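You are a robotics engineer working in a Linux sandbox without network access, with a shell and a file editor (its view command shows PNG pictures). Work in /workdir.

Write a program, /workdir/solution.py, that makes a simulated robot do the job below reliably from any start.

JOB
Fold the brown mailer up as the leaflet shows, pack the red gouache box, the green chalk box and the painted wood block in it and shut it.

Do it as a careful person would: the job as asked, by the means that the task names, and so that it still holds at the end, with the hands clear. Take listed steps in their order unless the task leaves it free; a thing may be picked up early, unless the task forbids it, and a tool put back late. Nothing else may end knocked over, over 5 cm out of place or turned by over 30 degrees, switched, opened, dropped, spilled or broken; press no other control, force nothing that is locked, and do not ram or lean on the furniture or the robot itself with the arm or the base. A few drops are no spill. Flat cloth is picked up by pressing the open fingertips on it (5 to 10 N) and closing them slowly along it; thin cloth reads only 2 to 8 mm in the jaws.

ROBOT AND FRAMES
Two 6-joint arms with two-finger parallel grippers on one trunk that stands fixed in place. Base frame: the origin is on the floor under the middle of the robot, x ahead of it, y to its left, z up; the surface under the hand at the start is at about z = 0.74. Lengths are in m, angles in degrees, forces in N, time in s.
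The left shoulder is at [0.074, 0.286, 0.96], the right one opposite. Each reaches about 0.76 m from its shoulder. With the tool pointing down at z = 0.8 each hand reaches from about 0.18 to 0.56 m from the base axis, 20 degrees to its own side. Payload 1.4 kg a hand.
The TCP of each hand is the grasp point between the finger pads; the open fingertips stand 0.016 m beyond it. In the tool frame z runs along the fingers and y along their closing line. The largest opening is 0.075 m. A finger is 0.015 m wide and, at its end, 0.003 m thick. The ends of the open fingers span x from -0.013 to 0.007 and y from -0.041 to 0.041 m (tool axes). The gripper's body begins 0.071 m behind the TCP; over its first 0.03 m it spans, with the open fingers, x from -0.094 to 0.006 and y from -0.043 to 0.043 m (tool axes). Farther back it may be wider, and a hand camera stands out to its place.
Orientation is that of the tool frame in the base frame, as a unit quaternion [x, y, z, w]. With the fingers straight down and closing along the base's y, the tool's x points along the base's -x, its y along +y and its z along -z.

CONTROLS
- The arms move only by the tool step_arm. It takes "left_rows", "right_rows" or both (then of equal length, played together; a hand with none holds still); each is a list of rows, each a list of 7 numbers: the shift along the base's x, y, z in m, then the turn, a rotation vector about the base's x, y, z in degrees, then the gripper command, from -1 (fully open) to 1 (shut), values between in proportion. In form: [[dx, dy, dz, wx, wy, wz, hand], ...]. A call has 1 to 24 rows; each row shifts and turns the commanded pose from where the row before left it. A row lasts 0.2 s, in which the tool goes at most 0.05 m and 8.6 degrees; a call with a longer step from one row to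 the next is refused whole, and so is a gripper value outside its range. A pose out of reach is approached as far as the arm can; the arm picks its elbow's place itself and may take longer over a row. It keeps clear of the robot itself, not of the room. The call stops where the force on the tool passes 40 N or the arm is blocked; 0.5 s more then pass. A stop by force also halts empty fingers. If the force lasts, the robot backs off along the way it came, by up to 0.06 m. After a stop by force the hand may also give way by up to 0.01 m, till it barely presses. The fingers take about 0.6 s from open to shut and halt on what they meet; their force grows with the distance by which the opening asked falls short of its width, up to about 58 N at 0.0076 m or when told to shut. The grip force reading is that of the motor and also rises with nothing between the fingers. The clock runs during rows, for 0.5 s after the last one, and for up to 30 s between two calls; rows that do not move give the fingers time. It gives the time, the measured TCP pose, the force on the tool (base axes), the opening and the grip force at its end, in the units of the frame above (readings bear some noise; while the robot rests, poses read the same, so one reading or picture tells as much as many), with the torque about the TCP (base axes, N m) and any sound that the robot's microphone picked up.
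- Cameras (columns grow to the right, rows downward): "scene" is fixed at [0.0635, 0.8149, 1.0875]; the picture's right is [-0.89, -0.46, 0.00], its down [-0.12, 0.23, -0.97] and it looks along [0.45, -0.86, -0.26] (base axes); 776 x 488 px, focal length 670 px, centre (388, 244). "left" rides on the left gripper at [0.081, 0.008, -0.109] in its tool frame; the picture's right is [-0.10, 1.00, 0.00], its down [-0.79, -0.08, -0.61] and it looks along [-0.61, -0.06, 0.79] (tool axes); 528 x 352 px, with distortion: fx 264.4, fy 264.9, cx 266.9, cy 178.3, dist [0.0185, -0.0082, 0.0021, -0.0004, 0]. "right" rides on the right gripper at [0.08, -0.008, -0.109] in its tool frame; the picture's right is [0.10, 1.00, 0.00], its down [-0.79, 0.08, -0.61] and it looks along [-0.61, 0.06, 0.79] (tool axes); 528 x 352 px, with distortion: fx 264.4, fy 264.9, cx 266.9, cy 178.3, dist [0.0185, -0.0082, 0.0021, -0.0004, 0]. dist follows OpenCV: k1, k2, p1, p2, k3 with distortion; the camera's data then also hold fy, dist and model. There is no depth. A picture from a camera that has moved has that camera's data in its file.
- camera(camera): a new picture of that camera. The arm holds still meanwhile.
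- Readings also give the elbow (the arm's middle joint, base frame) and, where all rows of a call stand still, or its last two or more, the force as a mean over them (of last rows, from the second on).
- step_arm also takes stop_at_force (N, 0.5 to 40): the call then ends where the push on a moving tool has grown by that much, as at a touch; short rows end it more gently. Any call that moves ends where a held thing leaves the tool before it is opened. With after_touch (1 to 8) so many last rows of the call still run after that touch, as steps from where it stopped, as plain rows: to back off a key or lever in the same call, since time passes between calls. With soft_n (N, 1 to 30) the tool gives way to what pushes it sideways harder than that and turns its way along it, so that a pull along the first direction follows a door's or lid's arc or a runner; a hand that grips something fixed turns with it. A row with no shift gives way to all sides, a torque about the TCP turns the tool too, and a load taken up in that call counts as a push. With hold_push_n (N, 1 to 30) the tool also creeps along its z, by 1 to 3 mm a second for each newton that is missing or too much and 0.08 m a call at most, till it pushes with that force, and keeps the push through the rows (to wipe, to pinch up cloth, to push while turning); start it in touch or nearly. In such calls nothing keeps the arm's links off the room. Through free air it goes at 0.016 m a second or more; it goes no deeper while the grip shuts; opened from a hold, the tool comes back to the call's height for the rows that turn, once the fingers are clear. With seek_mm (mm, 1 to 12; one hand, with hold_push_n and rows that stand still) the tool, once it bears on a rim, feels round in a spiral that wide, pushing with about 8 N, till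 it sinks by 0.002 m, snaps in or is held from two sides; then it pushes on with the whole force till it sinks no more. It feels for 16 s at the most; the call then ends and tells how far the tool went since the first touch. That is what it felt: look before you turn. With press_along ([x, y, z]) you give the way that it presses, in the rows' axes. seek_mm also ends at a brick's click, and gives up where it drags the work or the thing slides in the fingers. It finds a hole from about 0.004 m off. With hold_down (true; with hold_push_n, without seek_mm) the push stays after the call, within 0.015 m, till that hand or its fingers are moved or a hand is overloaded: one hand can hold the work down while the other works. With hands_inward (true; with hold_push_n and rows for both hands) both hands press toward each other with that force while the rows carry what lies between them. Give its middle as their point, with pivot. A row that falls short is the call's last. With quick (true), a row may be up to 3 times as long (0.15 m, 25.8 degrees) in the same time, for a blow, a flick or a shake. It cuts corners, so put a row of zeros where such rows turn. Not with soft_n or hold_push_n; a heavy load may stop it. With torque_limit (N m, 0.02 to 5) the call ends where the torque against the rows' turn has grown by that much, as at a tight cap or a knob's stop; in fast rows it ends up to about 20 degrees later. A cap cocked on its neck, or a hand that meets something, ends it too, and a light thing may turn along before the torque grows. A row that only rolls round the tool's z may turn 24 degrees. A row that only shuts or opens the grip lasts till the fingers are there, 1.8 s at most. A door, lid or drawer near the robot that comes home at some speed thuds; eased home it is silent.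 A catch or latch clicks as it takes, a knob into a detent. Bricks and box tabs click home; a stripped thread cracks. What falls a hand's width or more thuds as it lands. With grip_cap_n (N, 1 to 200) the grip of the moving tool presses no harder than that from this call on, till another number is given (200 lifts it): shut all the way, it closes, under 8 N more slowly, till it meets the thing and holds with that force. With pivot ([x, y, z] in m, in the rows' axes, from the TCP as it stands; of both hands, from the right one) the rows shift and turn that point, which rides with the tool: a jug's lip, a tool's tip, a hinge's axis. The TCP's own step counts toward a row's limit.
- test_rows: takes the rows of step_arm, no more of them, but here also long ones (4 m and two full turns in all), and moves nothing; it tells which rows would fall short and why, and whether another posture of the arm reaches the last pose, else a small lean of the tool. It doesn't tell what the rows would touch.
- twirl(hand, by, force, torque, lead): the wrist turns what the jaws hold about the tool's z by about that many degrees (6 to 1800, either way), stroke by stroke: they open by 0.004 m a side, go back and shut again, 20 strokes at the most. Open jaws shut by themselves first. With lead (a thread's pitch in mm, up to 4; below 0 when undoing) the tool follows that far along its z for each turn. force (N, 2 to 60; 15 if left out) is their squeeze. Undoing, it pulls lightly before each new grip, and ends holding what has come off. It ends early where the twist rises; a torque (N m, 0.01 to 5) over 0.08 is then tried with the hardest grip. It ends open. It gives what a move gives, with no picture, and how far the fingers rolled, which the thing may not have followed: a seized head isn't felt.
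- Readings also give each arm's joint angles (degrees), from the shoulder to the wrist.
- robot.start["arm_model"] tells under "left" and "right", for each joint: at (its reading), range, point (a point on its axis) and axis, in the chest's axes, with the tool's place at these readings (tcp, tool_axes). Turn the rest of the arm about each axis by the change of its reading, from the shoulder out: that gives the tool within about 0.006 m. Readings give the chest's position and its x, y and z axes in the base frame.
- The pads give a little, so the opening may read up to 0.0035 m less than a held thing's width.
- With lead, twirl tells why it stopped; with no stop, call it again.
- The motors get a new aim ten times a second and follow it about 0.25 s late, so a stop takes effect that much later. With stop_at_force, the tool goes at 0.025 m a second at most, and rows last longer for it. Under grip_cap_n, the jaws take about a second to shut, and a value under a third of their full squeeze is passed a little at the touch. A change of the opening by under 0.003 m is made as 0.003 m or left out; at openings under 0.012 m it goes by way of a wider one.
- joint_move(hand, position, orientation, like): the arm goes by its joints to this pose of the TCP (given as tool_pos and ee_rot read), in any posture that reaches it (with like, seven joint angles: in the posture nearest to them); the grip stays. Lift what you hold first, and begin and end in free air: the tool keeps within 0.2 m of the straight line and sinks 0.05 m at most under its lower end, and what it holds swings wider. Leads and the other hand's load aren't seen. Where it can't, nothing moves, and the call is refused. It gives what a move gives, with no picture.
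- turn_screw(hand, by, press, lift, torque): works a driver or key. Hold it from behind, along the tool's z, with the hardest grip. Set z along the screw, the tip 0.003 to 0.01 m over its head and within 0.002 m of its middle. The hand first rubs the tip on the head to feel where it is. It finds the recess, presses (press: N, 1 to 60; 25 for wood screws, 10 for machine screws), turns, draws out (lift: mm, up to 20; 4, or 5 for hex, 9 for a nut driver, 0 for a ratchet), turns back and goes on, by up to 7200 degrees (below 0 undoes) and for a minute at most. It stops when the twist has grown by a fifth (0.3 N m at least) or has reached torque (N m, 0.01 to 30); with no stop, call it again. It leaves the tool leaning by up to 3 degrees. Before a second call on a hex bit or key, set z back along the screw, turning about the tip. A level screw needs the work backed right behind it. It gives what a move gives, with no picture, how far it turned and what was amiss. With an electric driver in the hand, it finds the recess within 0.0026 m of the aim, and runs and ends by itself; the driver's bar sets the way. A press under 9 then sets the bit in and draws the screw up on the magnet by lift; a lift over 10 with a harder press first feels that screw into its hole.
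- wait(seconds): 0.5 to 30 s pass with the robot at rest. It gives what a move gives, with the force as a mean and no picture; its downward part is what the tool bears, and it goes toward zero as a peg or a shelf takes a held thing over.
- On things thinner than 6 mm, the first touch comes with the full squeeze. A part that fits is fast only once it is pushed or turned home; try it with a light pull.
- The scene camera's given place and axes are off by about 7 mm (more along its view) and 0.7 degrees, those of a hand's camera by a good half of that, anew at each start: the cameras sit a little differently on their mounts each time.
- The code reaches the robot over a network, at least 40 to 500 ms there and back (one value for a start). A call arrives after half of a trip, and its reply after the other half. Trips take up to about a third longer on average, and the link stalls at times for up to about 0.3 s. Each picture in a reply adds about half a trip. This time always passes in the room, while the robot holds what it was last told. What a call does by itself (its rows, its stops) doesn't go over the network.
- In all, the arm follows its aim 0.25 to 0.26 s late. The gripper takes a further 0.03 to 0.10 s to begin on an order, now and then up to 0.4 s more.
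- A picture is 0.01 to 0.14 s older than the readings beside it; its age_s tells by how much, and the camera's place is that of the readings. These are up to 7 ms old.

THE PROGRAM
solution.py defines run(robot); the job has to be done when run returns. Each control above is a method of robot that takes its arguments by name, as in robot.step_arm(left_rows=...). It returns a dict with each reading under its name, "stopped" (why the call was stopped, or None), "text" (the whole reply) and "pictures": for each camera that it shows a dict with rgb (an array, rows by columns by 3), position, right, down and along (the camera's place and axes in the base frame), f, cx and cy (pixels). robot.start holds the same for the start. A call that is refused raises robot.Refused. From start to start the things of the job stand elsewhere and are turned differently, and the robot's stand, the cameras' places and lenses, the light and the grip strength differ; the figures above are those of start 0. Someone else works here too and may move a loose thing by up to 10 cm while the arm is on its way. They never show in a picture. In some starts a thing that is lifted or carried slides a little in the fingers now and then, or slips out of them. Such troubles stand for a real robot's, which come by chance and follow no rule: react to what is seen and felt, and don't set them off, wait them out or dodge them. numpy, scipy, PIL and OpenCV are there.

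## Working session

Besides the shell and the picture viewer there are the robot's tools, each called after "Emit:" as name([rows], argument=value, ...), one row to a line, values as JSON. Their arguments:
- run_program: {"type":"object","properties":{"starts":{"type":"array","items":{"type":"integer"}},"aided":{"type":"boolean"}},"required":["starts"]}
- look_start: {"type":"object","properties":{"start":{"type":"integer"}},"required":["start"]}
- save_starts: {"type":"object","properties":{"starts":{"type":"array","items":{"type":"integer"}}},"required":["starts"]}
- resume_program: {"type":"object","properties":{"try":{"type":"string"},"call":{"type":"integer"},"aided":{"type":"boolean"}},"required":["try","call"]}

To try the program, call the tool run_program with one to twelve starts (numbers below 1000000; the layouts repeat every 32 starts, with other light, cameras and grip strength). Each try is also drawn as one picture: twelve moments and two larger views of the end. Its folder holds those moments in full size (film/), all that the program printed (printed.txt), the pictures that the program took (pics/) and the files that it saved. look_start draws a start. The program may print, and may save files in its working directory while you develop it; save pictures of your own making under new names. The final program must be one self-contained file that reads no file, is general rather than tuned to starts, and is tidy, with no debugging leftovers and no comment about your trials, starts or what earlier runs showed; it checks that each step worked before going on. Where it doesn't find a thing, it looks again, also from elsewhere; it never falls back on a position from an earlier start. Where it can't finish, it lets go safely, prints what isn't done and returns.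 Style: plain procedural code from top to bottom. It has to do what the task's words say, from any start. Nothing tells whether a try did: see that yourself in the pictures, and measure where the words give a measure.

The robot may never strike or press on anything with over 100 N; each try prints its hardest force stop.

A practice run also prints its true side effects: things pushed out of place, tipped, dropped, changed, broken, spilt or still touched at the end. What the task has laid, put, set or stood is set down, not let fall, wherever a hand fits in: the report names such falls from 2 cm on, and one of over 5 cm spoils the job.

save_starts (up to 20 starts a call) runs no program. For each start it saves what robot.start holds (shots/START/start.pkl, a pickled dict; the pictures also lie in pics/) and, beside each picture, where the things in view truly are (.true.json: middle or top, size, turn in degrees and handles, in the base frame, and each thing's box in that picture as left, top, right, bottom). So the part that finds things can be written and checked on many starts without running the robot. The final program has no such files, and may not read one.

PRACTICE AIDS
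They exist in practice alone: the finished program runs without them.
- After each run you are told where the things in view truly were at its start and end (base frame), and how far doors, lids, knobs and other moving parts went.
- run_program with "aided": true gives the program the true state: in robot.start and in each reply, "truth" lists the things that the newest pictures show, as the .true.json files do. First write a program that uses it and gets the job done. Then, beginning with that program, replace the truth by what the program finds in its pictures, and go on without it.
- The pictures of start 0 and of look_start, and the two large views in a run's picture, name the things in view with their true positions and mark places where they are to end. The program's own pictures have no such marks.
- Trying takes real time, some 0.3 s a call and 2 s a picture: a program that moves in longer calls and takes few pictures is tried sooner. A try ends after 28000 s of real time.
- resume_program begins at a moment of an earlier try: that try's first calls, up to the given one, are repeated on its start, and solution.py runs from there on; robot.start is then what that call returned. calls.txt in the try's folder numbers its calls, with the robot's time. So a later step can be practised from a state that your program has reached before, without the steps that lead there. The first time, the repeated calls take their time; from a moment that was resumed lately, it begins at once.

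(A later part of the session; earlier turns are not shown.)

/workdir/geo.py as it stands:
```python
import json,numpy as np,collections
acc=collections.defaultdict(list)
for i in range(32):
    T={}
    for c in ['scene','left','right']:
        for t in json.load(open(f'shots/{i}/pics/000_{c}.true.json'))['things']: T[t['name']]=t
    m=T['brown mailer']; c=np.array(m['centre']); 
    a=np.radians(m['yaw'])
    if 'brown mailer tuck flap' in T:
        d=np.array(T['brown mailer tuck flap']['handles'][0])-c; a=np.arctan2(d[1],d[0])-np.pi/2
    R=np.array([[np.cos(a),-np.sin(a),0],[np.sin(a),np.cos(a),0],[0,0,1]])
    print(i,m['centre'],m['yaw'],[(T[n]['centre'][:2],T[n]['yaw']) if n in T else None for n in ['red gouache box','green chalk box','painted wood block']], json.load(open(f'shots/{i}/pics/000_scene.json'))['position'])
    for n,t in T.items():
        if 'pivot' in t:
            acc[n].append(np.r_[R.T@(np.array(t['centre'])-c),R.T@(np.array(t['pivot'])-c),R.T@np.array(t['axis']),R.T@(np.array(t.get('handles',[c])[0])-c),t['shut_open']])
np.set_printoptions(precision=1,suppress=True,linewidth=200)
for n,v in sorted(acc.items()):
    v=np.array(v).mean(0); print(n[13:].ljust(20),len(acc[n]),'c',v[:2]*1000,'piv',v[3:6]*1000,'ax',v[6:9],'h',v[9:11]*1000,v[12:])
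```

```bash
cd /workdir && cat sim.py
```

```text
"""Home-made stand-in for the robot and the mailer, for designing motions."""
import numpy as np, mujoco, cv2, json, pickle, copy
from scipy.spatial import ConvexHull
from scipy.spatial.transform import Rotation as Rot
from dev import fk, ik, jac, Rz, R0
H=('left','right'); DT=0.001
def mirror(P): return [(-u,v) for u,v in P[::-1]]
def rect(u0,u1,v0,v1): return [(u0,v0),(u1,v0),(u1,v1),(u0,v1)]
# name: parent, pivot(u,v), axis, outline, hinge length
PAN={'base':(None,(0,0),None,rect(-90.7,90.7,-56.5,56.5),0),
 'front wall':('base',(0,-56.5),(-1,0,0),rect(-87.4,87.4,-125,-56.5),175),
 'back wall':('base',(0,56.5),(1,0,0),rect(-87.4,87.4,56.5,125.7),175),
 'lid':('back wall',(0,125.7),(1,0,0),rect(-79.7,79.7,125.7,235.3),160),
 'tuck flap':('lid',(0,235.3),(1,0,0),[(-76,235.3),(76,235.3),(76,282),(71,294),(59,299),(-59,299),(-71,294),(-76,282)],152)}
for sd,s in(('right',1),('left',-1)):
    f=(lambda P:P) if s>0 else mirror; ax=(0,-s,0)
    ear=[(87.4,60),(139,60),(141.5,62),(141.5,107),(118,122.5),(87.4,122.5)]
    PAN[sd+' back ear']=('back wall',(87.4*s,91.7),ax,f(ear),63)
    PAN[sd+' front ear']=('front wall',(87.4*s,-91.7),ax,f([(u,-v) for u,v in ear[::-1]]),63)
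    PAN[sd+' outer wall']=('base',(90.7*s,0),ax,f(rect(90.7,159.8,-57.5,57.5)),113)
    PAN[sd+' wall top']=(sd+' outer wall',(159.8*s,0),ax,f(rect(159.8,166.7,-52,52)),104)
    PAN[sd+' inner wall']=(sd+' wall top',(166.7*s,0),ax,f([(166.7,-52),(233,-51),(233,51),(166.7,52)]),104)
    PAN[sd+' lid wing']=('lid',(79.7*s,179),ax,f([(79.7,128),(100,131),(120,143),(135,160),(143,176),(143,208),(79.7,231)]),103)
ITEMS={'red gouache box':((78,46,17),(150,30,40)),'green chalk box':((72,42,16),(15,80,55)),'painted wood block':((66,50,16),(150,195,215))}
def fpiece(levels,s):
    return np.array([(x,s*y,z) for z,x0,y0,y1 in levels for x in(x0,6) for y in(y0,y1)])/1000
FING=[[(16,-5,0,2.2),(0,-24,0,4.8),(-10,-34,0,6.5)],[(-10,-34,0,6.5),(-20,-44,.3,10),(-34,-64,1,17)],[(-34,-64,1,17),(-46,-97,2,22),(-55,-97,2,24)],[(-55,-50,2,24),(-70,-50,2,24)]]
def box(c,h): return np.array([(c[0]+a*h[0],c[1]+b*h[1],c[2]+d*h[2]) for a in(-1,1) for b in(-1,1) for d in(-1,1)],float)
def cyl(a,b,r,n=8):
    a=np.array(a,float);b=np.array(b,float);d=(b-a)/np.linalg.norm(b-a);e=np.cross(d,[.3,.5,.8]);e/=np.linalg.norm(e);f=np.cross(d,e)
    return np.array([p+r*(e*np.cos(t)+f*np.sin(t)) for p in(a,b) for t in np.arange(n)*2*np.pi/n])
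def faces(V):
    h=ConvexHull(V); out={}
    for eq,s in zip(h.equations,h.simplices): out.setdefault(tuple(np.round(eq,4)),set()).update(s)
    F=[]
    for eq,ix in out.items():
        n=np.array(eq[:3]); P=V[list(ix)]; c=P.mean(0); e=P[0]-c; f=np.cross(n,e); F.append((n,P[np.argsort(np.arctan2((P-c)@f,(P-c)@e))]))
    return F
S=lambda x:' '.join('%.6g'%v for v in np.ravel(x))
CAMS={'left':([.081,.008,-.109],[[-.0995,.995,0],[-.7885,-.0789,-.6099],[-.6069,-.0607,.7925]]),'right':([.08,-.008,-.109],[[.0995,.995,0],[-.7885,.0789,-.6099],[-.6069,.0607,.7925]])}
class Refused(Exception): pass
class Sim:
    Refused=Refused
    def __init__(s,start=15,mailer=None,err=0,seed=0,mu=1.0,kc=0.8,keep=0.6,edge=None,items=None,aided=True,render=True,fric=1.0):
        rng=s.rng=np.random.default_rng(seed); st=pickle.load(open(f'/workdir/shots/{start}/start.pkl','rb')); T={}
        for c in('scene','left','right'):
            for t in json.load(open(f'/workdir/shots/{start}/pics/000_{c}.true.json'))['things']: T[t['name']]=t
        mx,my,yaw=mailer or (*T['brown mailer']['centre'][:2],T['brown mailer']['yaw'])
        for n,(x,y,w) in zip(ITEMS,items or []): T[n]=dict(centre=[x,y],yaw=w)
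        s.edge=edge or EDGE.get(start,mx-0.19); s.keep=keep; s.aided=aided; s.render=render; s.vis=[]; A=[]
        def geom(body,V,col,fr=0.5,mass=None,ct=1,ca=1,pr=0,name=''):
            n=len(A); A.append(f'<mesh name="m{n}" vertex="{S(V)}"/>'); s.vis.append((body,faces(np.array(V)),col,np.array(V)))
            return f'<geom name="{name}#{n}" type="mesh" mesh="m{n}" friction="{fr} .005 .0001" priority="{pr}" contype="{ct}" conaffinity="{ca}" mass="{mass or 0}"/>'
        W=f'<geom name="table" type="box" pos="{s.edge+.5} 0 .69" size=".5 .9 .05" friction=".6 .005 .0001"/>'; s.vis.append(('world',faces(box((s.edge+.5,0,.72),(.5,.9,.02))),(120,160,135),None))
        W+=geom('world',box((.045,0,.8615),(.105,.5,.0315)),(55,55,60),name='platform')
        lx=s.edge+.5; W+=geom('world',np.array([(lx+a,y,z) for y in(-.2,.2) for a,z in((0,.74),(.004,.74),(.17,1.02),(.174,1.02))]),(235,235,228),name='leaflet')
        I=lambda m,p=(0,0,0),i=1e-3:f'<inertial pos="{S(p)}" mass="{m}" diaginertia="{i} {i} {i}"/>'
        s.fr={}
        for h in H:
            g=1 if h=='right' else -1; ct=2 if g>0 else 4; kw=dict(ct=ct,ca=7-ct)
            fl=np.radians([.3,1.45,1.0,1.7,1.5,1.8])*[80,80,80,10,10,10]*fric*(1+err*rng.uniform(-.2,.2,6)); s.fr[h]=fl
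            J=lambda j,ax:f'<joint name="{h}{j}" axis="{S(ax)}" armature="{.032 if j<3 else .003}" damping="{5 if j<3 else 1.2}" frictionloss="{fl[j]}" solreffriction=".004 1" solimpfriction=".99 .999 .001" stiffness="{80 if j<3 else 10}" ref="{90 if j in(2,4) else 0}"/>'
            B=lambda n,p:f'<body name="{h}{n}" pos="{S(p)}" gravcomp="1">'
            W+=B(0,(.06,-.3*g,.96))+J(0,(0,0,g))+I(.3)+geom(h+'0',cyl((0,0,-.065),(0,0,.03),.04),(50,50,52),ct=0,ca=0)
            W+=B(1,(.02,0,0))+J(1,(0,1,0))+I(1.47,(0,0,.13),.01)+geom(h+'1',cyl((0,0,0),(0,0,.28),.035),(215,215,215),name=h+' upper',ct=0,ca=0)
            W+=B(2,(0,0,.264))+J(2,(0,1,0))+I(.98,(.12,0,.05),.006)+geom(h+'2',cyl((0,0,.05),(.245,0,.06),.032),(215,215,215),name=h+' fore',**kw)
            W+=B(3,(.245,0,.06))+J(3,(0,1,0))+I(.47,(.05,0,.04))+geom(h+'3',cyl((0,-.035,0),(0,.035,0),.032),(50,50,52),name=h+' wrist',**kw)+geom(h+'3',cyl((.074,0,.03),(.074,0,.095),.031),(50,50,52),name=h+' motor',**kw)
            W+=B(4,(.074,0,0))+J(4,(0,0,-g))+I(.4,(.01,0,0))+geom(h+'4',cyl((-.025,0,0),(.04,0,0),.029),(50,50,52),name=h+' wrist',**kw)
            W+=B(5,(0,0,0))+J(5,(g,0,0))+I(.55,(.07,0,0))
            t=h+'tool'; W+=f'<body name="{t}" pos=".1663 0 -.044" xyaxes="0 0 -1 0 1 0" gravcomp="1">'
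            W+=geom(t,box((-.044,0,-.078),(.05,.043,.007)),(50,50,52),name=h+' body',**kw)+geom(t,cyl((-.044,0,-.085),(-.044,0,-.128),.029),(50,50,52),name=h+' body',**kw)+geom(t,box((-.083,0,-.097),(.01,.012,.013)),(50,50,52),name=h+' body',**kw)
            n0=len(s.vis); W+=geom(t,cyl((-.02,0,-.122),(.08,-.008*g,-.122),.005,4),(50,50,52),name=h+' stalk',**kw)+geom(t,box((.089,-.008*g,-.12),(.014,.014,.014)),(50,50,52),name=h+' camera',**kw)
            s.__dict__.setdefault('own',{})[h]=(n0,n0+1)
            for k in(1,-1):
                W+=f'<body name="{h}f{k}" gravcomp="1"><joint name="{h}f{k}" type="slide" axis="0 {k} 0" armature=".3" damping="150"/>'+I(.07,(-.03,0,-.04),1e-4)+''.join(geom(f'{h}f{k}',fpiece(L,k),(45,45,48),fr=mu,pr=1,name=f'{h} finger{k}.{i}',**kw) for i,L in enumerate(FING))+'</body>'
            W+='</body>'*7
        def panel(n):
            par,pv,ax,P,L=PAN[n]; P=np.array(P,float); V=np.array([(*(p-pv),z) for p in P for z in(-1.5,1.5)])/1000; m=ConvexHull(P).volume*.45e-6
            if par: o=f'<body name="{n}" pos="{S((np.array(pv)-PAN[par][1])/1000)} 0"><joint name="{n}" axis="{S(ax)}" stiffness="{kc*L/1000}" damping="{L*2e-5}" armature="2e-5" range="-60 178"/>'
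            else: o=f'<body name="base" pos="{mx} {my} .7415" euler="0 0 {yaw}"><freejoint/>'
            return o+geom(n,V,(195,160,118),fr=.4,mass=m,name=n)+''.join(panel(c) for c in PAN if PAN[c][0]==n)+'</body>'
        W+=panel('base')
        for n,(sz,col) in ITEMS.items():
            t=T[n]; W+=f'<body name="{n}" pos="{S(t["centre"][:2])} {.74+sz[2]/2000}" euler="0 0 {t["yaw"]}"><freejoint/>'+geom(n,box((0,0,0),np.array(sz)/2000),col,mass=.05,name=n)+'</body>'
        X=''.join(f'<exclude body1="{a}" body2="{b}"/>' for sd in H for a,b in[(sd+' outer wall',sd+' inner wall'),('back wall',sd+' lid wing'),(sd+' back ear',sd+' lid wing'),(sd+' back ear','lid'),(sd+' back ear',sd+' front ear')])
        E=''.join(f'<joint joint1="{h}f1" joint2="{h}f-1" solref=".003 1" solimp=".99 .999 .001"/>' for h in H)
        s.m=m=mujoco.MjModel.from_xml_string(f'<mujoco><option timestep="{DT}" integrator="implicitfast" cone="elliptic" impratio="20" noslip_iterations="2"><flag multiccd="enable"/></option><default><geom solref=".003 1" solimp=".97 .995 .0005"/></default><asset>{"".join(A)}</asset><worldbody>{W}</worldbody><contact>{X}</contact><equality>{E}</equality></mujoco>')
        s.d=d=mujoco.MjData(m); s.qa={h:[m.joint(f'{h}{j}').qposadr[0] for j in range(6)] for h in H}
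        s.fa={h:[(m.joint(f'{h}f{k}').qposadr[0],m.joint(f'{h}f{k}').dofadr[0]) for k in(1,-1)] for h in H}
        s.cr=[n for n in PAN if n!='base']; s.ca=np.array([m.joint(n).qposadr[0] for n in s.cr]); s.cd=np.array([m.joint(n).dofadr[0] for n in s.cr])
        s.off={}; s.mount={}; s.cmd={}; s.g={}; s.gs={}; s.qc={}
        for h in H:
            s.cmd[h]=(np.array(st[h+'_tool_pos']),Rot.from_quat(st[h+'_ee_rot']).as_matrix()); q=ik(h,*s.cmd[h])[0]; s.qc[h]=q
            o=rng.normal(0,2.3,6)*[.6,.5,.7,1.2,1,1.2]; J=jac(h,ik(h,np.array([.36,.1 if h=='left' else -.1,.78]),np.diag([-1.,1,-1]))[0])[:3,:3]; Jf=jac(h,ik(h,np.array([.36,.1 if h=='left' else -.1,.78]),np.diag([-1.,1,-1]))[0])[:3]
            o[:3]-=np.degrees(np.linalg.solve(J,Jf@np.radians(o)-rng.normal(0,.003,3))); s.off[h]=o*err
            s.mount[h]=(err*rng.normal(0,.0023,3),Rot.from_rotvec(err*rng.normal(0,.25,3),degrees=True).as_matrix())
            d.qpos[s.qa[h]]=m.qpos_spring[s.qa[h]]=np.radians(q+s.off[h]); s.g[h]=-1; s.gs[h]=.075
            for a,_ in s.fa[h]: d.qpos[a]=.0375
        s.scene={k:v for k,v in st['pictures']['scene'].items() if k!='rgb'}; s.mount['scene']=(err*rng.normal(0,.004,3),Rot.from_rotvec(err*rng.normal(0,.4,3),degrees=True).as_matrix())
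        s.lock={h:False for h in H}; s.sounds=[]; s.t=0; s.queue=[]; s.film=[]; s.filmdt=None; s.touch={}; s.peak=0; s.cap={h:58 for h in H}; s.F={h:np.zeros(3) for h in H}; s.ncalls=0; s.amin=np.zeros(len(s.cr)); s.amax=np.zeros(len(s.cr)); s.hook=None
        s.gname=[m.geom(i).name.split('#')[0] for i in range(m.ngeom)]
        mujoco.mj_forward(m,d); s.run(.1); s.t=0; s.start=s.reply(); s.start['pictures']={c:s.picture(c) for c in('scene',)+H} if render else {}
    def ang(s): return dict(zip(s.cr,np.degrees(s.d.qpos[s.ca])))
    def run(s,T,target=None):
        m,d=s.m,s.d; n=int(round(T/.005)); q0=dict(s.qc); f6=np.zeros(6)
        for i in range(n):
            if target: s.qc={h:q0[h]+(target[h]-q0[h])*(i+1)/n for h in H}
            s.queue.append((dict(s.qc),dict(s.g))); qc,g=s.queue[0] if len(s.queue)<30 else s.queue.pop(0)
            for h in H:
                m.qpos_spring[s.qa[h]]=np.radians(qc[h]+s.off[h]); want=.0375*(1-g[h]) if g[h]<1 else -.008
                s.gs[h]+=np.clip(want-s.gs[h],-.000625,.000625); gap=sum(d.qpos[a] for a,_ in s.fa[h])
                f=np.clip(7600*(s.gs[h]-gap),-s.cap[h],58)+(20000*-gap if gap<0 else 0)
                for _,a in s.fa[h]: d.qfrc_applied[a]=f
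            th=d.qpos[s.ca]; r=m.qpos_spring[s.ca]; y=np.radians(17); sg=np.sign(th); A=np.abs(th); r=r*sg
            slow=np.minimum(s.keep*A,A-y); fast=np.minimum(slow,s.keep*.85*(A-y)); r=np.where((slow>r)&(A>y),r+(slow-r)*.005/3.5,r); r=np.where(A>y,np.maximum(r,fast),r); r=r*sg
            back=np.radians(31); r=np.where(r>0,np.minimum(r,np.maximum(th+back,0)),np.maximum(r,np.minimum(th-back,0))); m.qpos_spring[s.ca]=r
            s.amin=np.minimum(s.amin,th); s.amax=np.maximum(s.amax,th)
            for h in H:
                i0,i1,i2=[s.cr.index(h+x) for x in(' outer wall',' wall top',' inner wall')]; a=th[[i0,i1,i2]]
                tip=-69.1*np.cos(a[0])-6.9*np.cos(a[0]+a[1])-67*np.cos(a.sum()); z=69.1*np.sin(a[0])+6.9*np.sin(a[0]+a[1])+67*np.sin(a.sum())
                if not s.lock[h] and a.sum()>4.3 and tip<10.5 and z<5:
                    s.lock[h]=True; s.sounds.append('click')
                    for k in(i0,i1,i2): j=m.joint(s.cr[k]); j.stiffness[0]=3; m.dof_damping[s.cd[k]]=.02
                if s.lock[h]: m.qpos_spring[s.ca[[i0,i1,i2]]]=np.pi/2
            mujoco.mj_step(m,d,5); s.t+=.005
            if i%4==0:
                F={h:np.zeros(3) for h in H}
                for k in range(d.ncon):
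                    c=d.contact[k]; a,b=s.gname[c.geom1],s.gname[c.geom2]
                    ra,rb=[x.split()[-1].startswith(('finger','body','camera','stalk','wrist','motor','fore')) for x in(a,b)]
                    if ra or rb or 'leaflet' in(a,b) or 'platform' in(a,b):
                        mujoco.mj_contactForce(m,d,k,f6); f=c.frame.reshape(3,3).T@f6[:3]
                        if ra: F[a.split()[0]]-=f
                        if rb: F[b.split()[0]]+=f
                        key=(a,b) if ra else (b,a); s.touch[key]=max(s.touch.get(key,0),f6[0])
                s.F=F; s.peak=max(s.peak,*[np.linalg.norm(f) for f in F.values()])
            if s.filmdt and s.t>=len(s.film)*s.filmdt+s.film0: s.film.append((s.t,d.xpos.copy(),d.xmat.copy(),s.ang()))
    def record(s,dt): s.film=[]; s.filmdt=dt; s.film0=s.t
    def q(s,h): return np.degrees(s.d.qpos[s.qa[h]])-s.off[h]
    def gap(s,h): return max(0,sum(s.d.qpos[a] for a,_ in s.fa[h]))
    def truth(s):
        out=[]
        for n,b in[('brown mailer','base')]+[(n,n) for n in ITEMS]:
            b=s.d.body(b); R=b.xmat.reshape(3,3); out.append(dict(name=n,centre=b.xpos.tolist(),yaw=round(float(np.degrees(np.arctan2(R[1,0],R[0,0]))),1),tilt=round(float(np.degrees(np.arccos(min(1,R[2,2]))))),size=list(np.array(ITEMS.get(n,[(181,113,3)])[0])/1000)))
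        return out+[dict(name='brown mailer '+n,now=round(float(a),1)) for n,a in s.ang().items()]
    def reply(s,stopped=None,note=''):
        r=dict(stopped=stopped,time=round(s.t,1),pictures={},text='time: %.1f'%s.t+note+(''.join('\nsound: '+x for x in s.sounds))); s.sounds=[]
        for h in H:
            q=s.q(h); p,R=fk(h,q); r.update({h+'_tool_pos':np.round(p,4).tolist(),h+'_ee_rot':np.round(Rot.from_matrix(R).as_quat(),3).tolist(),h+'_contact_force':np.round(s.F[h],1).tolist(),h+'_finger_gap':round(s.gap(h),4),h+'_gripper_force':round(max(0,-s.d.qfrc_applied[s.fa[h][0][1]]),1),h+'_joint angles':np.round(np.insert(q,2,0),1).tolist()})
        if s.aided: r['truth']=s.truth()
        s.ncalls+=1
        if s.hook: s.hook(s)
        return r
    def step_arm(s,left_rows=None,right_rows=None,grip_cap_n=None,stop_at_force=None):
        rows={h:v for h,v in zip(H,(left_rows,right_rows)) if v}; n=len(next(iter(rows.values()))); assert 1<=n<=24 and all(len(v)==n for v in rows.values())
        for h,v in rows.items():
            if grip_cap_n: s.cap[h]=min(58,grip_cap_n)
            for x in v:
                if np.linalg.norm(x[:3])>.05 or np.linalg.norm(x[3:6])>8.6 or abs(x[6])>1: raise Refused('row too long')
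        s.run(.1); note=''
        for i in range(n):
            tg=dict(s.qc)
            for h,v in rows.items():
                x=v[i]; c=(s.cmd[h][0]+x[:3],Rot.from_rotvec(x[3:6],degrees=True).as_matrix()@s.cmd[h][1]); q,mg=ik(h,*c)
                if mg<0: note+=f'\n{h} hand out of reach, approached as far as the arm can: row {i+1} {q}'; continue
                s.cmd[h]=c; tg[h]=q; s.g[h]=x[6]
            s.run(.2,tg)
            if note: break
        s.run(.5); return s.reply(note=note)
    def wait(s,seconds): s.run(seconds); return s.reply()
    def camera(s,camera):
        s.run(.1); r=dict(stopped=None,text='taken',pictures={camera:s.picture(camera) if s.render else None}); s.ncalls+=1
        if s.aided: r['truth']=s.truth()
        return r
    def picture(s,c):
        dp,dR=s.mount[c]
        if c=='scene':
            cam=dict(s.scene); A=dR@np.array([cam['right'],cam['down'],cam['along']]).T; p=cam['position']+dp; size=(776,488); skip=()
        else:
            pc,Ac=map(np.array,CAMS[c]); p,R=fk(c,s.q(c)); A=R@Ac.T
            cam=dict(position=p+R@pc,right=A[:,0],down=A[:,1],along=A[:,2],f=264.4,fy=264.4,cx=266.9,cy=178.3,dist=np.zeros(5),age_s=.03)
            p,R=fk(c,s.q(c)+s.off[c]); p=p+R@(pc+dp); A=R@dR@Ac.T; size=(528,352); skip=s.own[c]
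        im=s.draw(p,A,cam['f']*2,(cam['cx']*2+.5,cam['cy']*2+.5),(size[0]*2,size[1]*2),skip=skip)
        im=cv2.GaussianBlur(cv2.resize(im,size,interpolation=cv2.INTER_AREA),(0,0),.6)+s.rng.normal(0,2.5,(size[1],size[0],3))
        cam['rgb']=np.clip(im,0,255).astype('u1'); return cam
    def draw(s,p,A,f,c,size,xs=None,skip=(),outline=False):
        xp,xm=xs or (s.d.xpos,s.d.xmat); im=np.full((size[1],size[0],3),(170,165,160),'f4'); Z=np.zeros((size[1],size[0]),'f4'); light=np.array([-.35,.45,.82])
        X=((np.arange(size[0])-c[0])/f).astype('f4'); Y=((np.arange(size[1])-c[1])/f).astype('f4')
        for k,(b,F,col,_) in enumerate(s.vis):
            if k in skip: continue
            i=s.m.body(b).id; R=xm[i].reshape(3,3); Rc=A.T@R; t=A.T@(xp[i]-p)
            for n,P in F:
                Q=P@Rc.T+t; nc=Rc@n; dd=nc@Q[0]
                if dd>-1e-6 or Q[:,2].max()<.02: continue
                if Q[:,2].min()<.02:
                    L=[]
                    for a,e in zip(Q,np.roll(Q,-1,0)):
                        if a[2]>=.02: L.append(a)
                        if (a[2]>=.02)!=(e[2]>=.02): L.append(a+(e-a)*(.02-a[2])/(e[2]-a[2]))
                    Q=np.array(L)
                g=Q[:,:2]/Q[:,2:]*f+c; x0,y0=np.maximum(np.floor(g.min(0)).astype(int),0); x1,y1=np.minimum(np.ceil(g.max(0)).astype(int)+1,size)
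                if x1<=x0 or y1<=y0: continue
                mk=np.zeros((y1-y0,x1-x0),'u1'); pts=np.round((g-(x0,y0))*16).astype('i4'); cv2.fillConvexPoly(mk,pts,1,shift=4)
                if outline: cv2.polylines(mk,[pts],True,2,shift=4)
                w=np.minimum((nc[0]*X[None,x0:x1]+nc[1]*Y[y0:y1,None]+nc[2])/dd,1/Q[:,2].min()); ok=(mk>0)&(w>Z[y0:y1,x0:x1]); Z[y0:y1,x0:x1][ok]=w[ok]
                sh=.55+.2*(R@n)[2]+.3*max(0,(R@n)@light); sh*=.45 if b in PAN and abs(n[2])<.5 else 1
                cc=np.array(col)*sh*(2.2 if outline and col[0]<60 and b not in ITEMS else 1)
                if outline and b.startswith('left') and b not in PAN: cc=cc*(.8,.9,1.35)
                im[y0:y1,x0:x1][ok]=cc
                if outline: im[y0:y1,x0:x1][ok&(mk==2)]=cc*.6
        return im
    def view(s,az=200,el=30,dist=.6,at=None,size=(400,320),xs=None):
        at=(xs[0] if xs else s.d.xpos)[s.m.body('base').id]+[0,0,.06] if at is None else np.array(at); a,e=np.radians([az,el]); z=-np.array([np.cos(a)*np.cos(e),np.sin(a)*np.cos(e),np.sin(e)]); x=np.cross(z,[0,0,1]); x/=np.linalg.norm(x)
        return np.clip(s.draw(at-z*dist,np.c_[x,np.cross(z,x),z],size[0]*1.45,(size[0]/2,size[1]/2),size,xs,skip=(1,),outline=True),0,255).astype('u1')[...,::-1].copy()
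    def sheet(s,name='v/f.png',n=12,cols=4,t0=None,t1=None,**kw):
        F=[f for f in s.film if (t0 is None or f[0]>=t0) and (t1 is None or f[0]<=t1)]; ims=[]
        for i in np.linspace(0,len(F)-1,n).round().astype(int):
            t,xp,xm,a=F[i]; im=s.view(xs=(xp,xm),**kw); cv2.putText(im,'%.1f'%t,(4,16),0,.55,(0,0,255),2); ims.append(im)
        cv2.imwrite('/workdir/'+name,np.vstack([np.hstack(ims[i:i+cols]) for i in range(0,n,cols)]))
    def touched(s,least=.05):
        t=s.touch; s.touch={}; p=s.peak; s.peak=0; return 'peak %.0f '%p+'; '.join(f'{a}|{b} {f:.1f}' for (a,b),f in t.items() if f>least)
    def snapshot(s): return copy.deepcopy({k:v for k,v in s.__dict__.items() if k not in('vis','film','hook')})
    def restore(s,snap): s.__dict__.update(copy.deepcopy(snap))
EDGE={0:.28,1:.25,4:.16,6:.15,9:.29,11:.14,13:.2,17:.19,20:.245,22:.3,27:.25,29:.12,15:.235}
```

```bash
cd /workdir && cat cal2.py cal3.py solution.py last sheet.py; python3 geo.py; ls start0/pics runs runs/015_start15
```

```text
from vision import *
import pickle,dev,sys,os
np.set_printoptions(precision=2,suppress=True,linewidth=220)
SETS={}
def own(p,pose):
    pos,R=forward(p['hand'],p['joints']); m=p['mount']; c0=(pos+R@m[0],R@m[1]); x=np.zeros(6); cam=lambda x:(*mounted(c0,x),p['lens'])
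    for reach in[30,25,15,8,5,3,3]:
        X,T,N=find_blank_edges(p,cam(x),pose,reach); Wd=X@rot_z(pose[2]).T+[pose[0],pose[1],TABLE]
        r=least_squares(lambda x:np.r_[((project(cam(x),Wd)-T)*N).sum(1),x[3:]/10],x,loss='cauchy',f_scale=max(reach/4,.5)); x=r.x
    p['obs']=(X,T,N); p['own']=cam(x); p['res']=r.fun[:-3]; p['mm']=np.linalg.norm(Wd-cam(x)[0],axis=1)/264
for st in[2,21,15]:
    m,sc,D=pickle.load(open(f'runs/006_start{st}/cal.pkl','rb')); pose=np.array([m['centre'][0]*1000,m['centre'][1]*1000,m['yaw']]); P=[]
    for h in HANDS: state[h]=dict(heading=np.zeros(6))
    for i,d in enumerate(D):
        h=1 if d['h']=='left' else -1; state['reply']={d['h']+'_tool_pos':d['pose'][0],d['h']+'_ee_rot':Rotation.from_matrix(d['pose'][1]).as_quat(),d['h']+'_finger_gap':.0749 if i<2 else 0}
        p=picture_from(h,d['cam']); p['mount']=state[h]['mount']; p['lag']=dev.ik(d['h'],*d['cmd'])[0]-p['joints']; own(p,pose)
        if i<2:
            x=np.zeros(6)
            for reach in[16,10,5,3]:
                X,T,N,ok=find_finger_edges(p,mounted(p['mount'],x),reach); p['fing']=(X[ok],T[ok],N[ok])
                x=least_squares(lambda x:np.r_[((project((*mounted(p['mount'],x),p['lens']),X[ok])-T[ok])*N[ok]).sum(1),x/[.25,.25,.25,3,3,3]],x,loss='soft_l1',f_scale=max(reach/4,.7)).x
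            print(st,h,'mount by fingers',x)
        del p['rgb'],p['warmth']; P.append(p)
    SETS[st]=(pose,P); print('own',np.mean([np.abs(p['res']).mean() for p in P]))
pickle.dump(SETS,open('states/cal2.pkl','wb'))
import collections; E=collections.defaultdict(list)
for pose,P in SETS.values():
    for p in P:
        for X,r,mm in zip(p['obs'][0],p['res'],p['mm']): E[abs(round(X[0])),round(X[1]),X[2]>1].append(-r*mm)
K=sorted({k[:2] for k in E},key=lambda k:np.arctan2(k[0],50-k[1]))
print(' '.join('%s:%.1f/%.1f'%(k,np.median(E[(*k,True)] or [9]),np.median(E[(*k,False)] or [9])) for k in K[::3]).replace(', ',','))
from vision import *
import pickle,dev
np.set_printoptions(precision=2,suppress=True,linewidth=220)
SETS=pickle.load(open('states/cal2.pkl','rb'))
def grav(h,q):
    def U(q):
        p,R,L,R5=dev.fk(HANDS[h],q,1); pts=[(L[0]+L[1])/2,(L[1]+L[2])/2,(L[2]+L[3])/2,L[3]+R[:,2]*0.03,p-0.1*R[:,2]-0.035*R[:,0]]
        return 9.81*sum(m*x[2] for m,x in zip([1.47,0.98,0.47,0.4,0.7],pts))
    return np.array([-(U(q+np.eye(6)[j]*.01)-U(q))/np.radians(.01) for j in range(6)])
for pose,P in SETS.values():
    for p in P: p['g']=grav(p['hand'],p['joints'])
    for h in HANDS:
        Q=[p for p in P if p['hand']==h]; g=np.mean([p['g'] for p in Q],0); q=np.mean([p['joints'] for p in Q],0)
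        for p in Q: p['dg']=p['g']-g; p['dq']=p['joints']-q
print('g',g,'sd',np.std([p['g'] for p in Q],0),'q sd',np.std([p['joints'] for p in Q],0))
def true_q(p,x,use): return p['joints']+x[:6]+use[0]*x[12:18]*p['dg']+use[1]*x[18:24]*np.tanh(p['lag']/.3)+use[2]*x[24:30]*p['dq']/30
def solve(P,pose,use):
    def res(z):
        out=[]
        for p in P:
            x=z[3:33] if p['hand']>0 else z[33:]; m=mounted(p['mount'],x[6:12]); pos,R=forward(p['hand'],true_q(p,x,use)); X,T,N=p['obs']
            out.append(((project((pos+R@m[0],R@m[1],p['lens']),X@rot_z(pose[2]+z[2]).T+[pose[0]+z[0],pose[1]+z[1],TABLE])-T)*N).sum(1)*.25)
        for p in P:
            if 'fing' in p: x=z[3:33] if p['hand']>0 else z[33:]; X,T,N=p['fing']; out.append(((project((*mounted(p['mount'],x[6:12]),p['lens']),X)-T)*N).sum(1))
        return np.r_[np.concatenate(out),z[3:]/np.tile(np.repeat([3,3,.3,3.5,.7,.7,.4,.4,.5,.5],3),2)]
    r=least_squares(res,np.zeros(63),loss='soft_l1',ftol=1e-4); n=sum(len(p['obs'][0]) for p in P); return r.x,np.abs(r.fun[:n]).mean()*4
if __name__=='__main__':
  for st,(pose,P) in SETS.items():
    for use in[(0,0,0),(1,0,0),(0,1,0),(1,1,0),(1,1,1)]:
        z,e=solve(P,pose,use); print(st,use,'%.2f'%e,z[:3],end=' tip ')
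        for h,x in((1,z[3:33]),(-1,z[33:])): print(np.mean([tip_of(h,true_q(p,x,use))[0]-tip_of(h,p['joints'])[0] for p in P if p['hand']==h],0).round(1),end=' ')
        print()
        if use==(1,1,1):
            for x in z[3:33],z[33:]: print('    ',x[:6],x[6:9],'g',x[12:18],'b',x[18:24],'s',x[24:])
import sys; sys.path.insert(0,'/workdir')
from dev import *
def run(robot):
    b=Rob(robot); t0=time.time(); b.frame(); W=b.W; M=b.M; L='left';R='right'
    B=M@Rz(90); RL=B@Rx(-15)@DOWN; o=-RL[:,1]*0.0375/2
    def P(a,r): a=np.radians(a); return W(-87.4-r*np.cos(a),-85,r*np.sin(a))+o
    def fold(): b.play(left=b.poly(L,dict(p=P(125,38),n=2),dict(p=P(160,38),n=3))); b.show(L,160)
    def back(): b.play(left=b.poly(L,dict(p=P(125,38),n=2),dict(p=P(90,40),n=2),dict(p=P(55,42),n=2))); b.show(L,'back')
    b.wait(25)
    b.play(left=b.poly(L,dict(p=P(90,38),n=1)))
    fold(); back()
    b.play(left=b.poly(L,dict(p=P(90,38),n=2)))
    fold(); b.wait(25); back(); b.wait(3)
    b.play(left=b.poly(L,dict(p=P(90,38),n=2)))
    fold(); b.play(left=b.poly(L,dict(p=P(170,38),F=[0,0,-8],n=3))); b.show(L,'press'); b.play(left=b.poly(L,dict(p=P(160,38),F=[0,0,0],n=2))); back()
    # reverse with the other finger's outer face
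    b.play(left=b.poly(L,dict(p=W(-110,-85,75)+o,n=2),dict(p=W(-50,-85,75)+o,n=2),dict(p=W(-50,-85,38)+o,n=2))); b.show(L,'inside')
    b.play(left=b.poly(L,dict(p=P(90,38),n=2),dict(p=P(50,38),n=2))); b.show(L,'rev 50')
    b.play(left=b.poly(L,dict(p=P(90,38),n=2),dict(p=P(125,45),n=2))); b.show(L,'rel')
    b.play(left=b.poly(L,dict(p=P(90,38),n=2),dict(p=P(50,38),n=2),dict(p=P(5,38),n=3))); b.show(L,'rev 5')
    b.play(left=b.poly(L,dict(p=P(50,38),n=2),dict(p=P(90,38),n=2),dict(p=P(125,45),n=2))); b.show(L,'rel'); b.wait(10)
    print(time.time()-t0, b.last['time']); print('\n'*3000)
#!/bin/bash
d=$(ls -d /workdir/runs/* | sort | tail -1); echo $d; grep -v '^\s*$' $d/printed.txt | cut -c1-${1:-260}
import sys,glob,cv2,numpy as np
d=sorted(glob.glob('/workdir/runs/*'))[-1] if len(sys.argv)<2 or sys.argv[1]=='-' else glob.glob('/workdir/runs/'+sys.argv[1]+'*')[0]
fs=[f for f in sorted(glob.glob(d+'/pics/*.png')) if '/000_' not in f]
if len(sys.argv)>2: fs=[f for f in fs if any(k in f.split('/')[-1] for k in sys.argv[2:])]
ims=[]
for f in fs:
    im=cv2.imread(f)
    im=cv2.resize(im,(528,352),interpolation=cv2.INTER_AREA) if im.shape[1]!=528 else im
    cv2.putText(im,f.split('/')[-1][:-4],(4,16),0,0.55,(0,255,255),2); ims.append(im)
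n=min(3,len(ims))
while len(ims)%n: ims.append(0*ims[0])
cv2.imwrite('/workdir/v/s.png',np.vstack([np.hstack(ims[i:i+n]) for i in range(0,len(ims),n)]))
0 [0.508, -0.066, 0.741] 19.0 [([0.404, -0.341], 2.0), ([0.543, -0.325], -10.0), ([0.441, 0.316], -42.0)] [0.0635, 0.8149, 1.0875]
1 [0.453, 0.125, 0.741] -34.0 [([0.32, -0.252], 90.0), ([0.551, -0.225], 44.0), ([0.412, 0.461], 126.0)] [0.0959, 0.974, 1.1601]
2 [0.364, -0.041, 0.741] -94.0 [([0.329, -0.324], 178.0), ([0.488, -0.299], 14.0), ([0.483, 0.386], -164.0)] [0.2417, -0.8868, 1.1437]
3 [0.425, 0.114, 0.741] -86.0 [([0.364, -0.321], -19.0), ([0.501, -0.307], -179.0), ([0.466, 0.424], 102.0)] [0.2846, -0.8662, 1.1876]
4 [0.315, 0.148, 0.741] -84.0 [([0.335, -0.217], 47.0), ([0.448, -0.181], -73.0), ([0.286, 0.497], -58.0)] [0.1036, 0.98, 1.23]
5 [0.467, 0.015, 0.741] -91.0 [([0.375, -0.299], 39.0), ([0.564, -0.279], 1.0), ([0.472, 0.367], 141.0)] [0.094, -1.1466, 1.2202]
6 [0.301, -0.007, 0.741] -83.0 [([0.226, -0.385], -120.0), ([0.346, -0.372], 7.0), ([0.38, 0.318], -53.0)] [0.2164, 0.8186, 1.2628]
7 [0.416, 0.035, 0.741] -122.0 [([0.313, -0.257], 9.0), ([0.411, -0.271], -135.0), ([0.383, 0.428], 93.0)] [0.0771, -0.7343, 1.225]
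8 [0.382, -0.009, 0.741] -110.0 [([0.309, -0.351], 160.0), ([0.411, -0.318], -69.0), ([0.408, 0.362], 61.0)] [0.3616, 0.8675, 1.2696]
9 [0.489, 0.125, 0.741] -166.0 [([0.369, -0.243], -24.0), ([0.595, -0.264], -67.0), ([0.443, 0.405], 160.0)] [0.4088, 0.9073, 1.2107]
10 [0.452, 0.107, 0.741] -124.0 [([0.439, -0.248], -102.0), ([0.592, -0.261], 109.0), ([0.431, 0.42], -139.0)] [0.0539, 1.246, 1.1225]
11 [0.303, 0.003, 0.741] -109.0 [([0.252, -0.318], -48.0), ([0.391, -0.344], 1.0), ([0.375, 0.361], 141.0)] [0.0009, -0.8671, 1.1906]
12 [0.461, 0.027, 0.741] -96.0 [([0.418, -0.347], 174.0), ([0.578, -0.342], 33.0), ([0.526, 0.372], -101.0)] [0.1229, 0.8343, 1.0966]
13 [0.433, 0.188, 0.741] -134.0 [([0.363, -0.204], -156.0), ([0.493, -0.181], -143.0), ([0.387, 0.497], 135.0)] [-0.0596, 0.9176, 1.1207]
14 [0.456, 0.041, 0.741] -37.0 [([0.382, -0.271], -152.0), ([0.575, -0.212], 53.0), ([0.49, 0.429], -61.0)] [0.2369, -1.2138, 1.2026]
15 [0.4, -0.052, 0.741] -86.0 [([0.382, -0.353], -162.0), ([0.55, -0.374], -155.0), ([0.47, 0.342], 14.0)] [0.1872, 0.7937, 1.1044]
16 [0.368, 0.065, 0.741] -55.0 [([0.315, -0.229], -128.0), ([0.434, -0.251], -171.0), ([0.351, 0.447], 16.0)] [0.1543, -1.1585, 1.2118]
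17 [0.397, 0.11, 0.741] -23.0 [([0.337, -0.212], 77.0), ([0.421, -0.168], 123.0), ([0.332, 0.448], -81.0)] [0.5226, -0.8251, 1.1784]
18 [0.299, 0.093, 0.741] -104.0 [([0.241, -0.254], -80.0), ([0.439, -0.213], 93.0), ([0.315, 0.423], 130.0)] [0.0831, -0.8003, 1.1539]
19 [0.408, 0.02, 0.741] -92.0 [([0.306, -0.337], -98.0), ([0.552, -0.372], -66.0), ([0.466, 0.36], -122.0)] [0.1603, -1.2469, 1.3146]
20 [0.437, -0.085, 0.741] -70.0 [([0.35, -0.359], 59.0), ([0.529, -0.394], -30.0), ([0.481, 0.25], 129.0)] [0.2713, 0.8124, 1.0593]
21 [0.332, 0.041, 0.741] -87.0 [([0.261, -0.343], 9.0), ([0.43, -0.35], -45.0), ([0.371, 0.339], -80.0)] [0.3993, -0.9076, 1.2933]
22 [0.5, 0.079, 0.741] -136.0 [([0.36, -0.296], 22.0), ([0.593, -0.301], -74.0), ([0.478, 0.335], -82.0)] [0.3211, 0.9188, 1.1127]
23 [0.32, 0.168, 0.741] -131.0 [([0.222, -0.162], -136.0), ([0.351, -0.154], -6.0), ([0.287, 0.491], -59.0)] [0.2982, 1.0548, 1.2407]
24 [0.423, 0.075, 0.741] -122.0 [([0.396, -0.319], 3.0), ([0.546, -0.266], 116.0), ([0.459, 0.414], 106.0)] [0.1271, 0.8933, 1.2427]
25 [0.405, 0.103, 0.741] -127.0 [([0.272, -0.252], -105.0), ([0.492, -0.27], -72.0), ([0.377, 0.397], -13.0)] [0.328, -0.8302, 1.2269]
26 [0.416, -0.035, 0.741] -79.0 [([0.329, -0.369], -175.0), ([0.482, -0.409], 159.0), ([0.448, 0.294], -103.0)] [0.4248, 0.8557, 1.1391]
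27 [0.464, 0.01, 0.741] -158.0 [([0.402, -0.345], -77.0), ([0.512, -0.354], 28.0), ([0.448, 0.341], 45.0)] [-0.3296, -1.0203, 1.3127]
28 [0.375, 0.114, 0.741] -92.0 [([0.326, -0.273], -150.0), ([0.458, -0.255], -82.0), ([0.335, 0.425], 107.0)] [0.1559, 1.2567, 1.3287]
29 [0.312, 0.015, 0.741] -48.0 [([0.296, -0.361], -173.0), ([0.422, -0.412], -151.0), ([0.286, 0.293], 9.0)] [0.4957, -1.338, 1.1502]
30 [0.436, 0.027, 0.741] -12.0 [([0.374, -0.356], -4.0), ([0.491, -0.345], 1.0), ([0.386, 0.364], 132.0)] [0.4916, -0.9629, 1.1145]
31 [0.461, 0.073, 0.741] -55.0 [([0.364, -0.3], -88.0), ([0.507, -0.37], 71.0), ([0.383, 0.357], -168.0)] [-0.0212, -0.8325, 1.0621]
back wall            26 c [-0.1 91.2] piv [-0.1 56.5  0. ] ax [1. 0. 0.] h [0. 0.] [90.  0.]
front wall           29 c [ -0.  -90.7] piv [ -0.  -56.5   0. ] ax [-1. -0.  0.] h [0. 0.] [90.  0.]
left back ear        20 c [-112.6   89.6] piv [-87.4  91.7   0. ] ax [0. 1. 0.] h [-132.1   85.8] [90.  0.]
left front ear       30 c [-112.7  -89.8] piv [-87.4 -91.8   0. ] ax [-0.  1.  0.] h [-131.8  -85.8] [90.  0.]
left inner wall      25 c [-200.6   -0.1] piv [-166.7   -0.3    0. ] ax [-0.  1.  0.] h [-227.    -0.4] [90.  0.]
left lid wing        8 c [-105.4  180.4] piv [-79.8 179.    0. ] ax [-0.  1.  0.] h [-131.6  191.2] [90.  0.]
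left outer wall      31 c [-125.5   -0. ] piv [-90.8   0.1   0. ] ax [-0.  1.  0.] h [0. 0.] [90.  0.]
left wall top        31 c [-163.4   -0.3] piv [-159.8   -0.2    0. ] ax [-0.  1.  0.] h [0. 0.] [90.  0.]
lid                  5 c [ -0.5 180.4] piv [ -0.3 125.7   0. ] ax [1. 0. 0.] h [0. 0.] [90.  0.]
right back ear       21 c [112.5  89.8] piv [87.3 91.9  0. ] ax [ 0. -1.  0.] h [131.8  85.9] [90.  0.]
right front ear      27 c [112.6 -89.5] piv [ 87.3 -91.7   0. ] ax [-0. -1.  0.] h [131.9 -85.7] [90.  0.]
right inner wall     23 c [200.6   0.2] piv [166.6   0.2   0. ] ax [ 0. -1.  0.] h [227.    0.3] [90.  0.]
right lid wing       10 c [105.3 180.4] piv [ 79.6 178.9   0. ] ax [-0. -1.  0.] h [131.6 191.3] [90.  0.]
right outer wall     28 c [125.5   0. ] piv [90.8  0.   0. ] ax [-0. -1.  0.] h [0. 0.] [90.  0.]
right wall top       26 c [163.4   0.1] piv [159.9   0.1   0. ] ax [-0. -1.  0.] h [0. 0.] [90.  0.]
tuck flap            2 c [  0.1 266. ] piv [  0.2 235.3   0. ] ax [1. 0. 0.] h [ -0.  289.4] [90.  0.]
runs:
002_start1
004_start6
005_start2
006_start15
006_start2
006_start21
007_start21
008_start21
009_start15
010_start15
011_start15
012_start15
013_start15
014_start15
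015_start15

runs/015_start15:
calls.txt
film
film.png
log.txt
printed.txt
solution.py
states.pkl

start0/pics:
000_left.json
000_left.png
000_right.json
000_right.png
000_scene.json
000_scene.png
```

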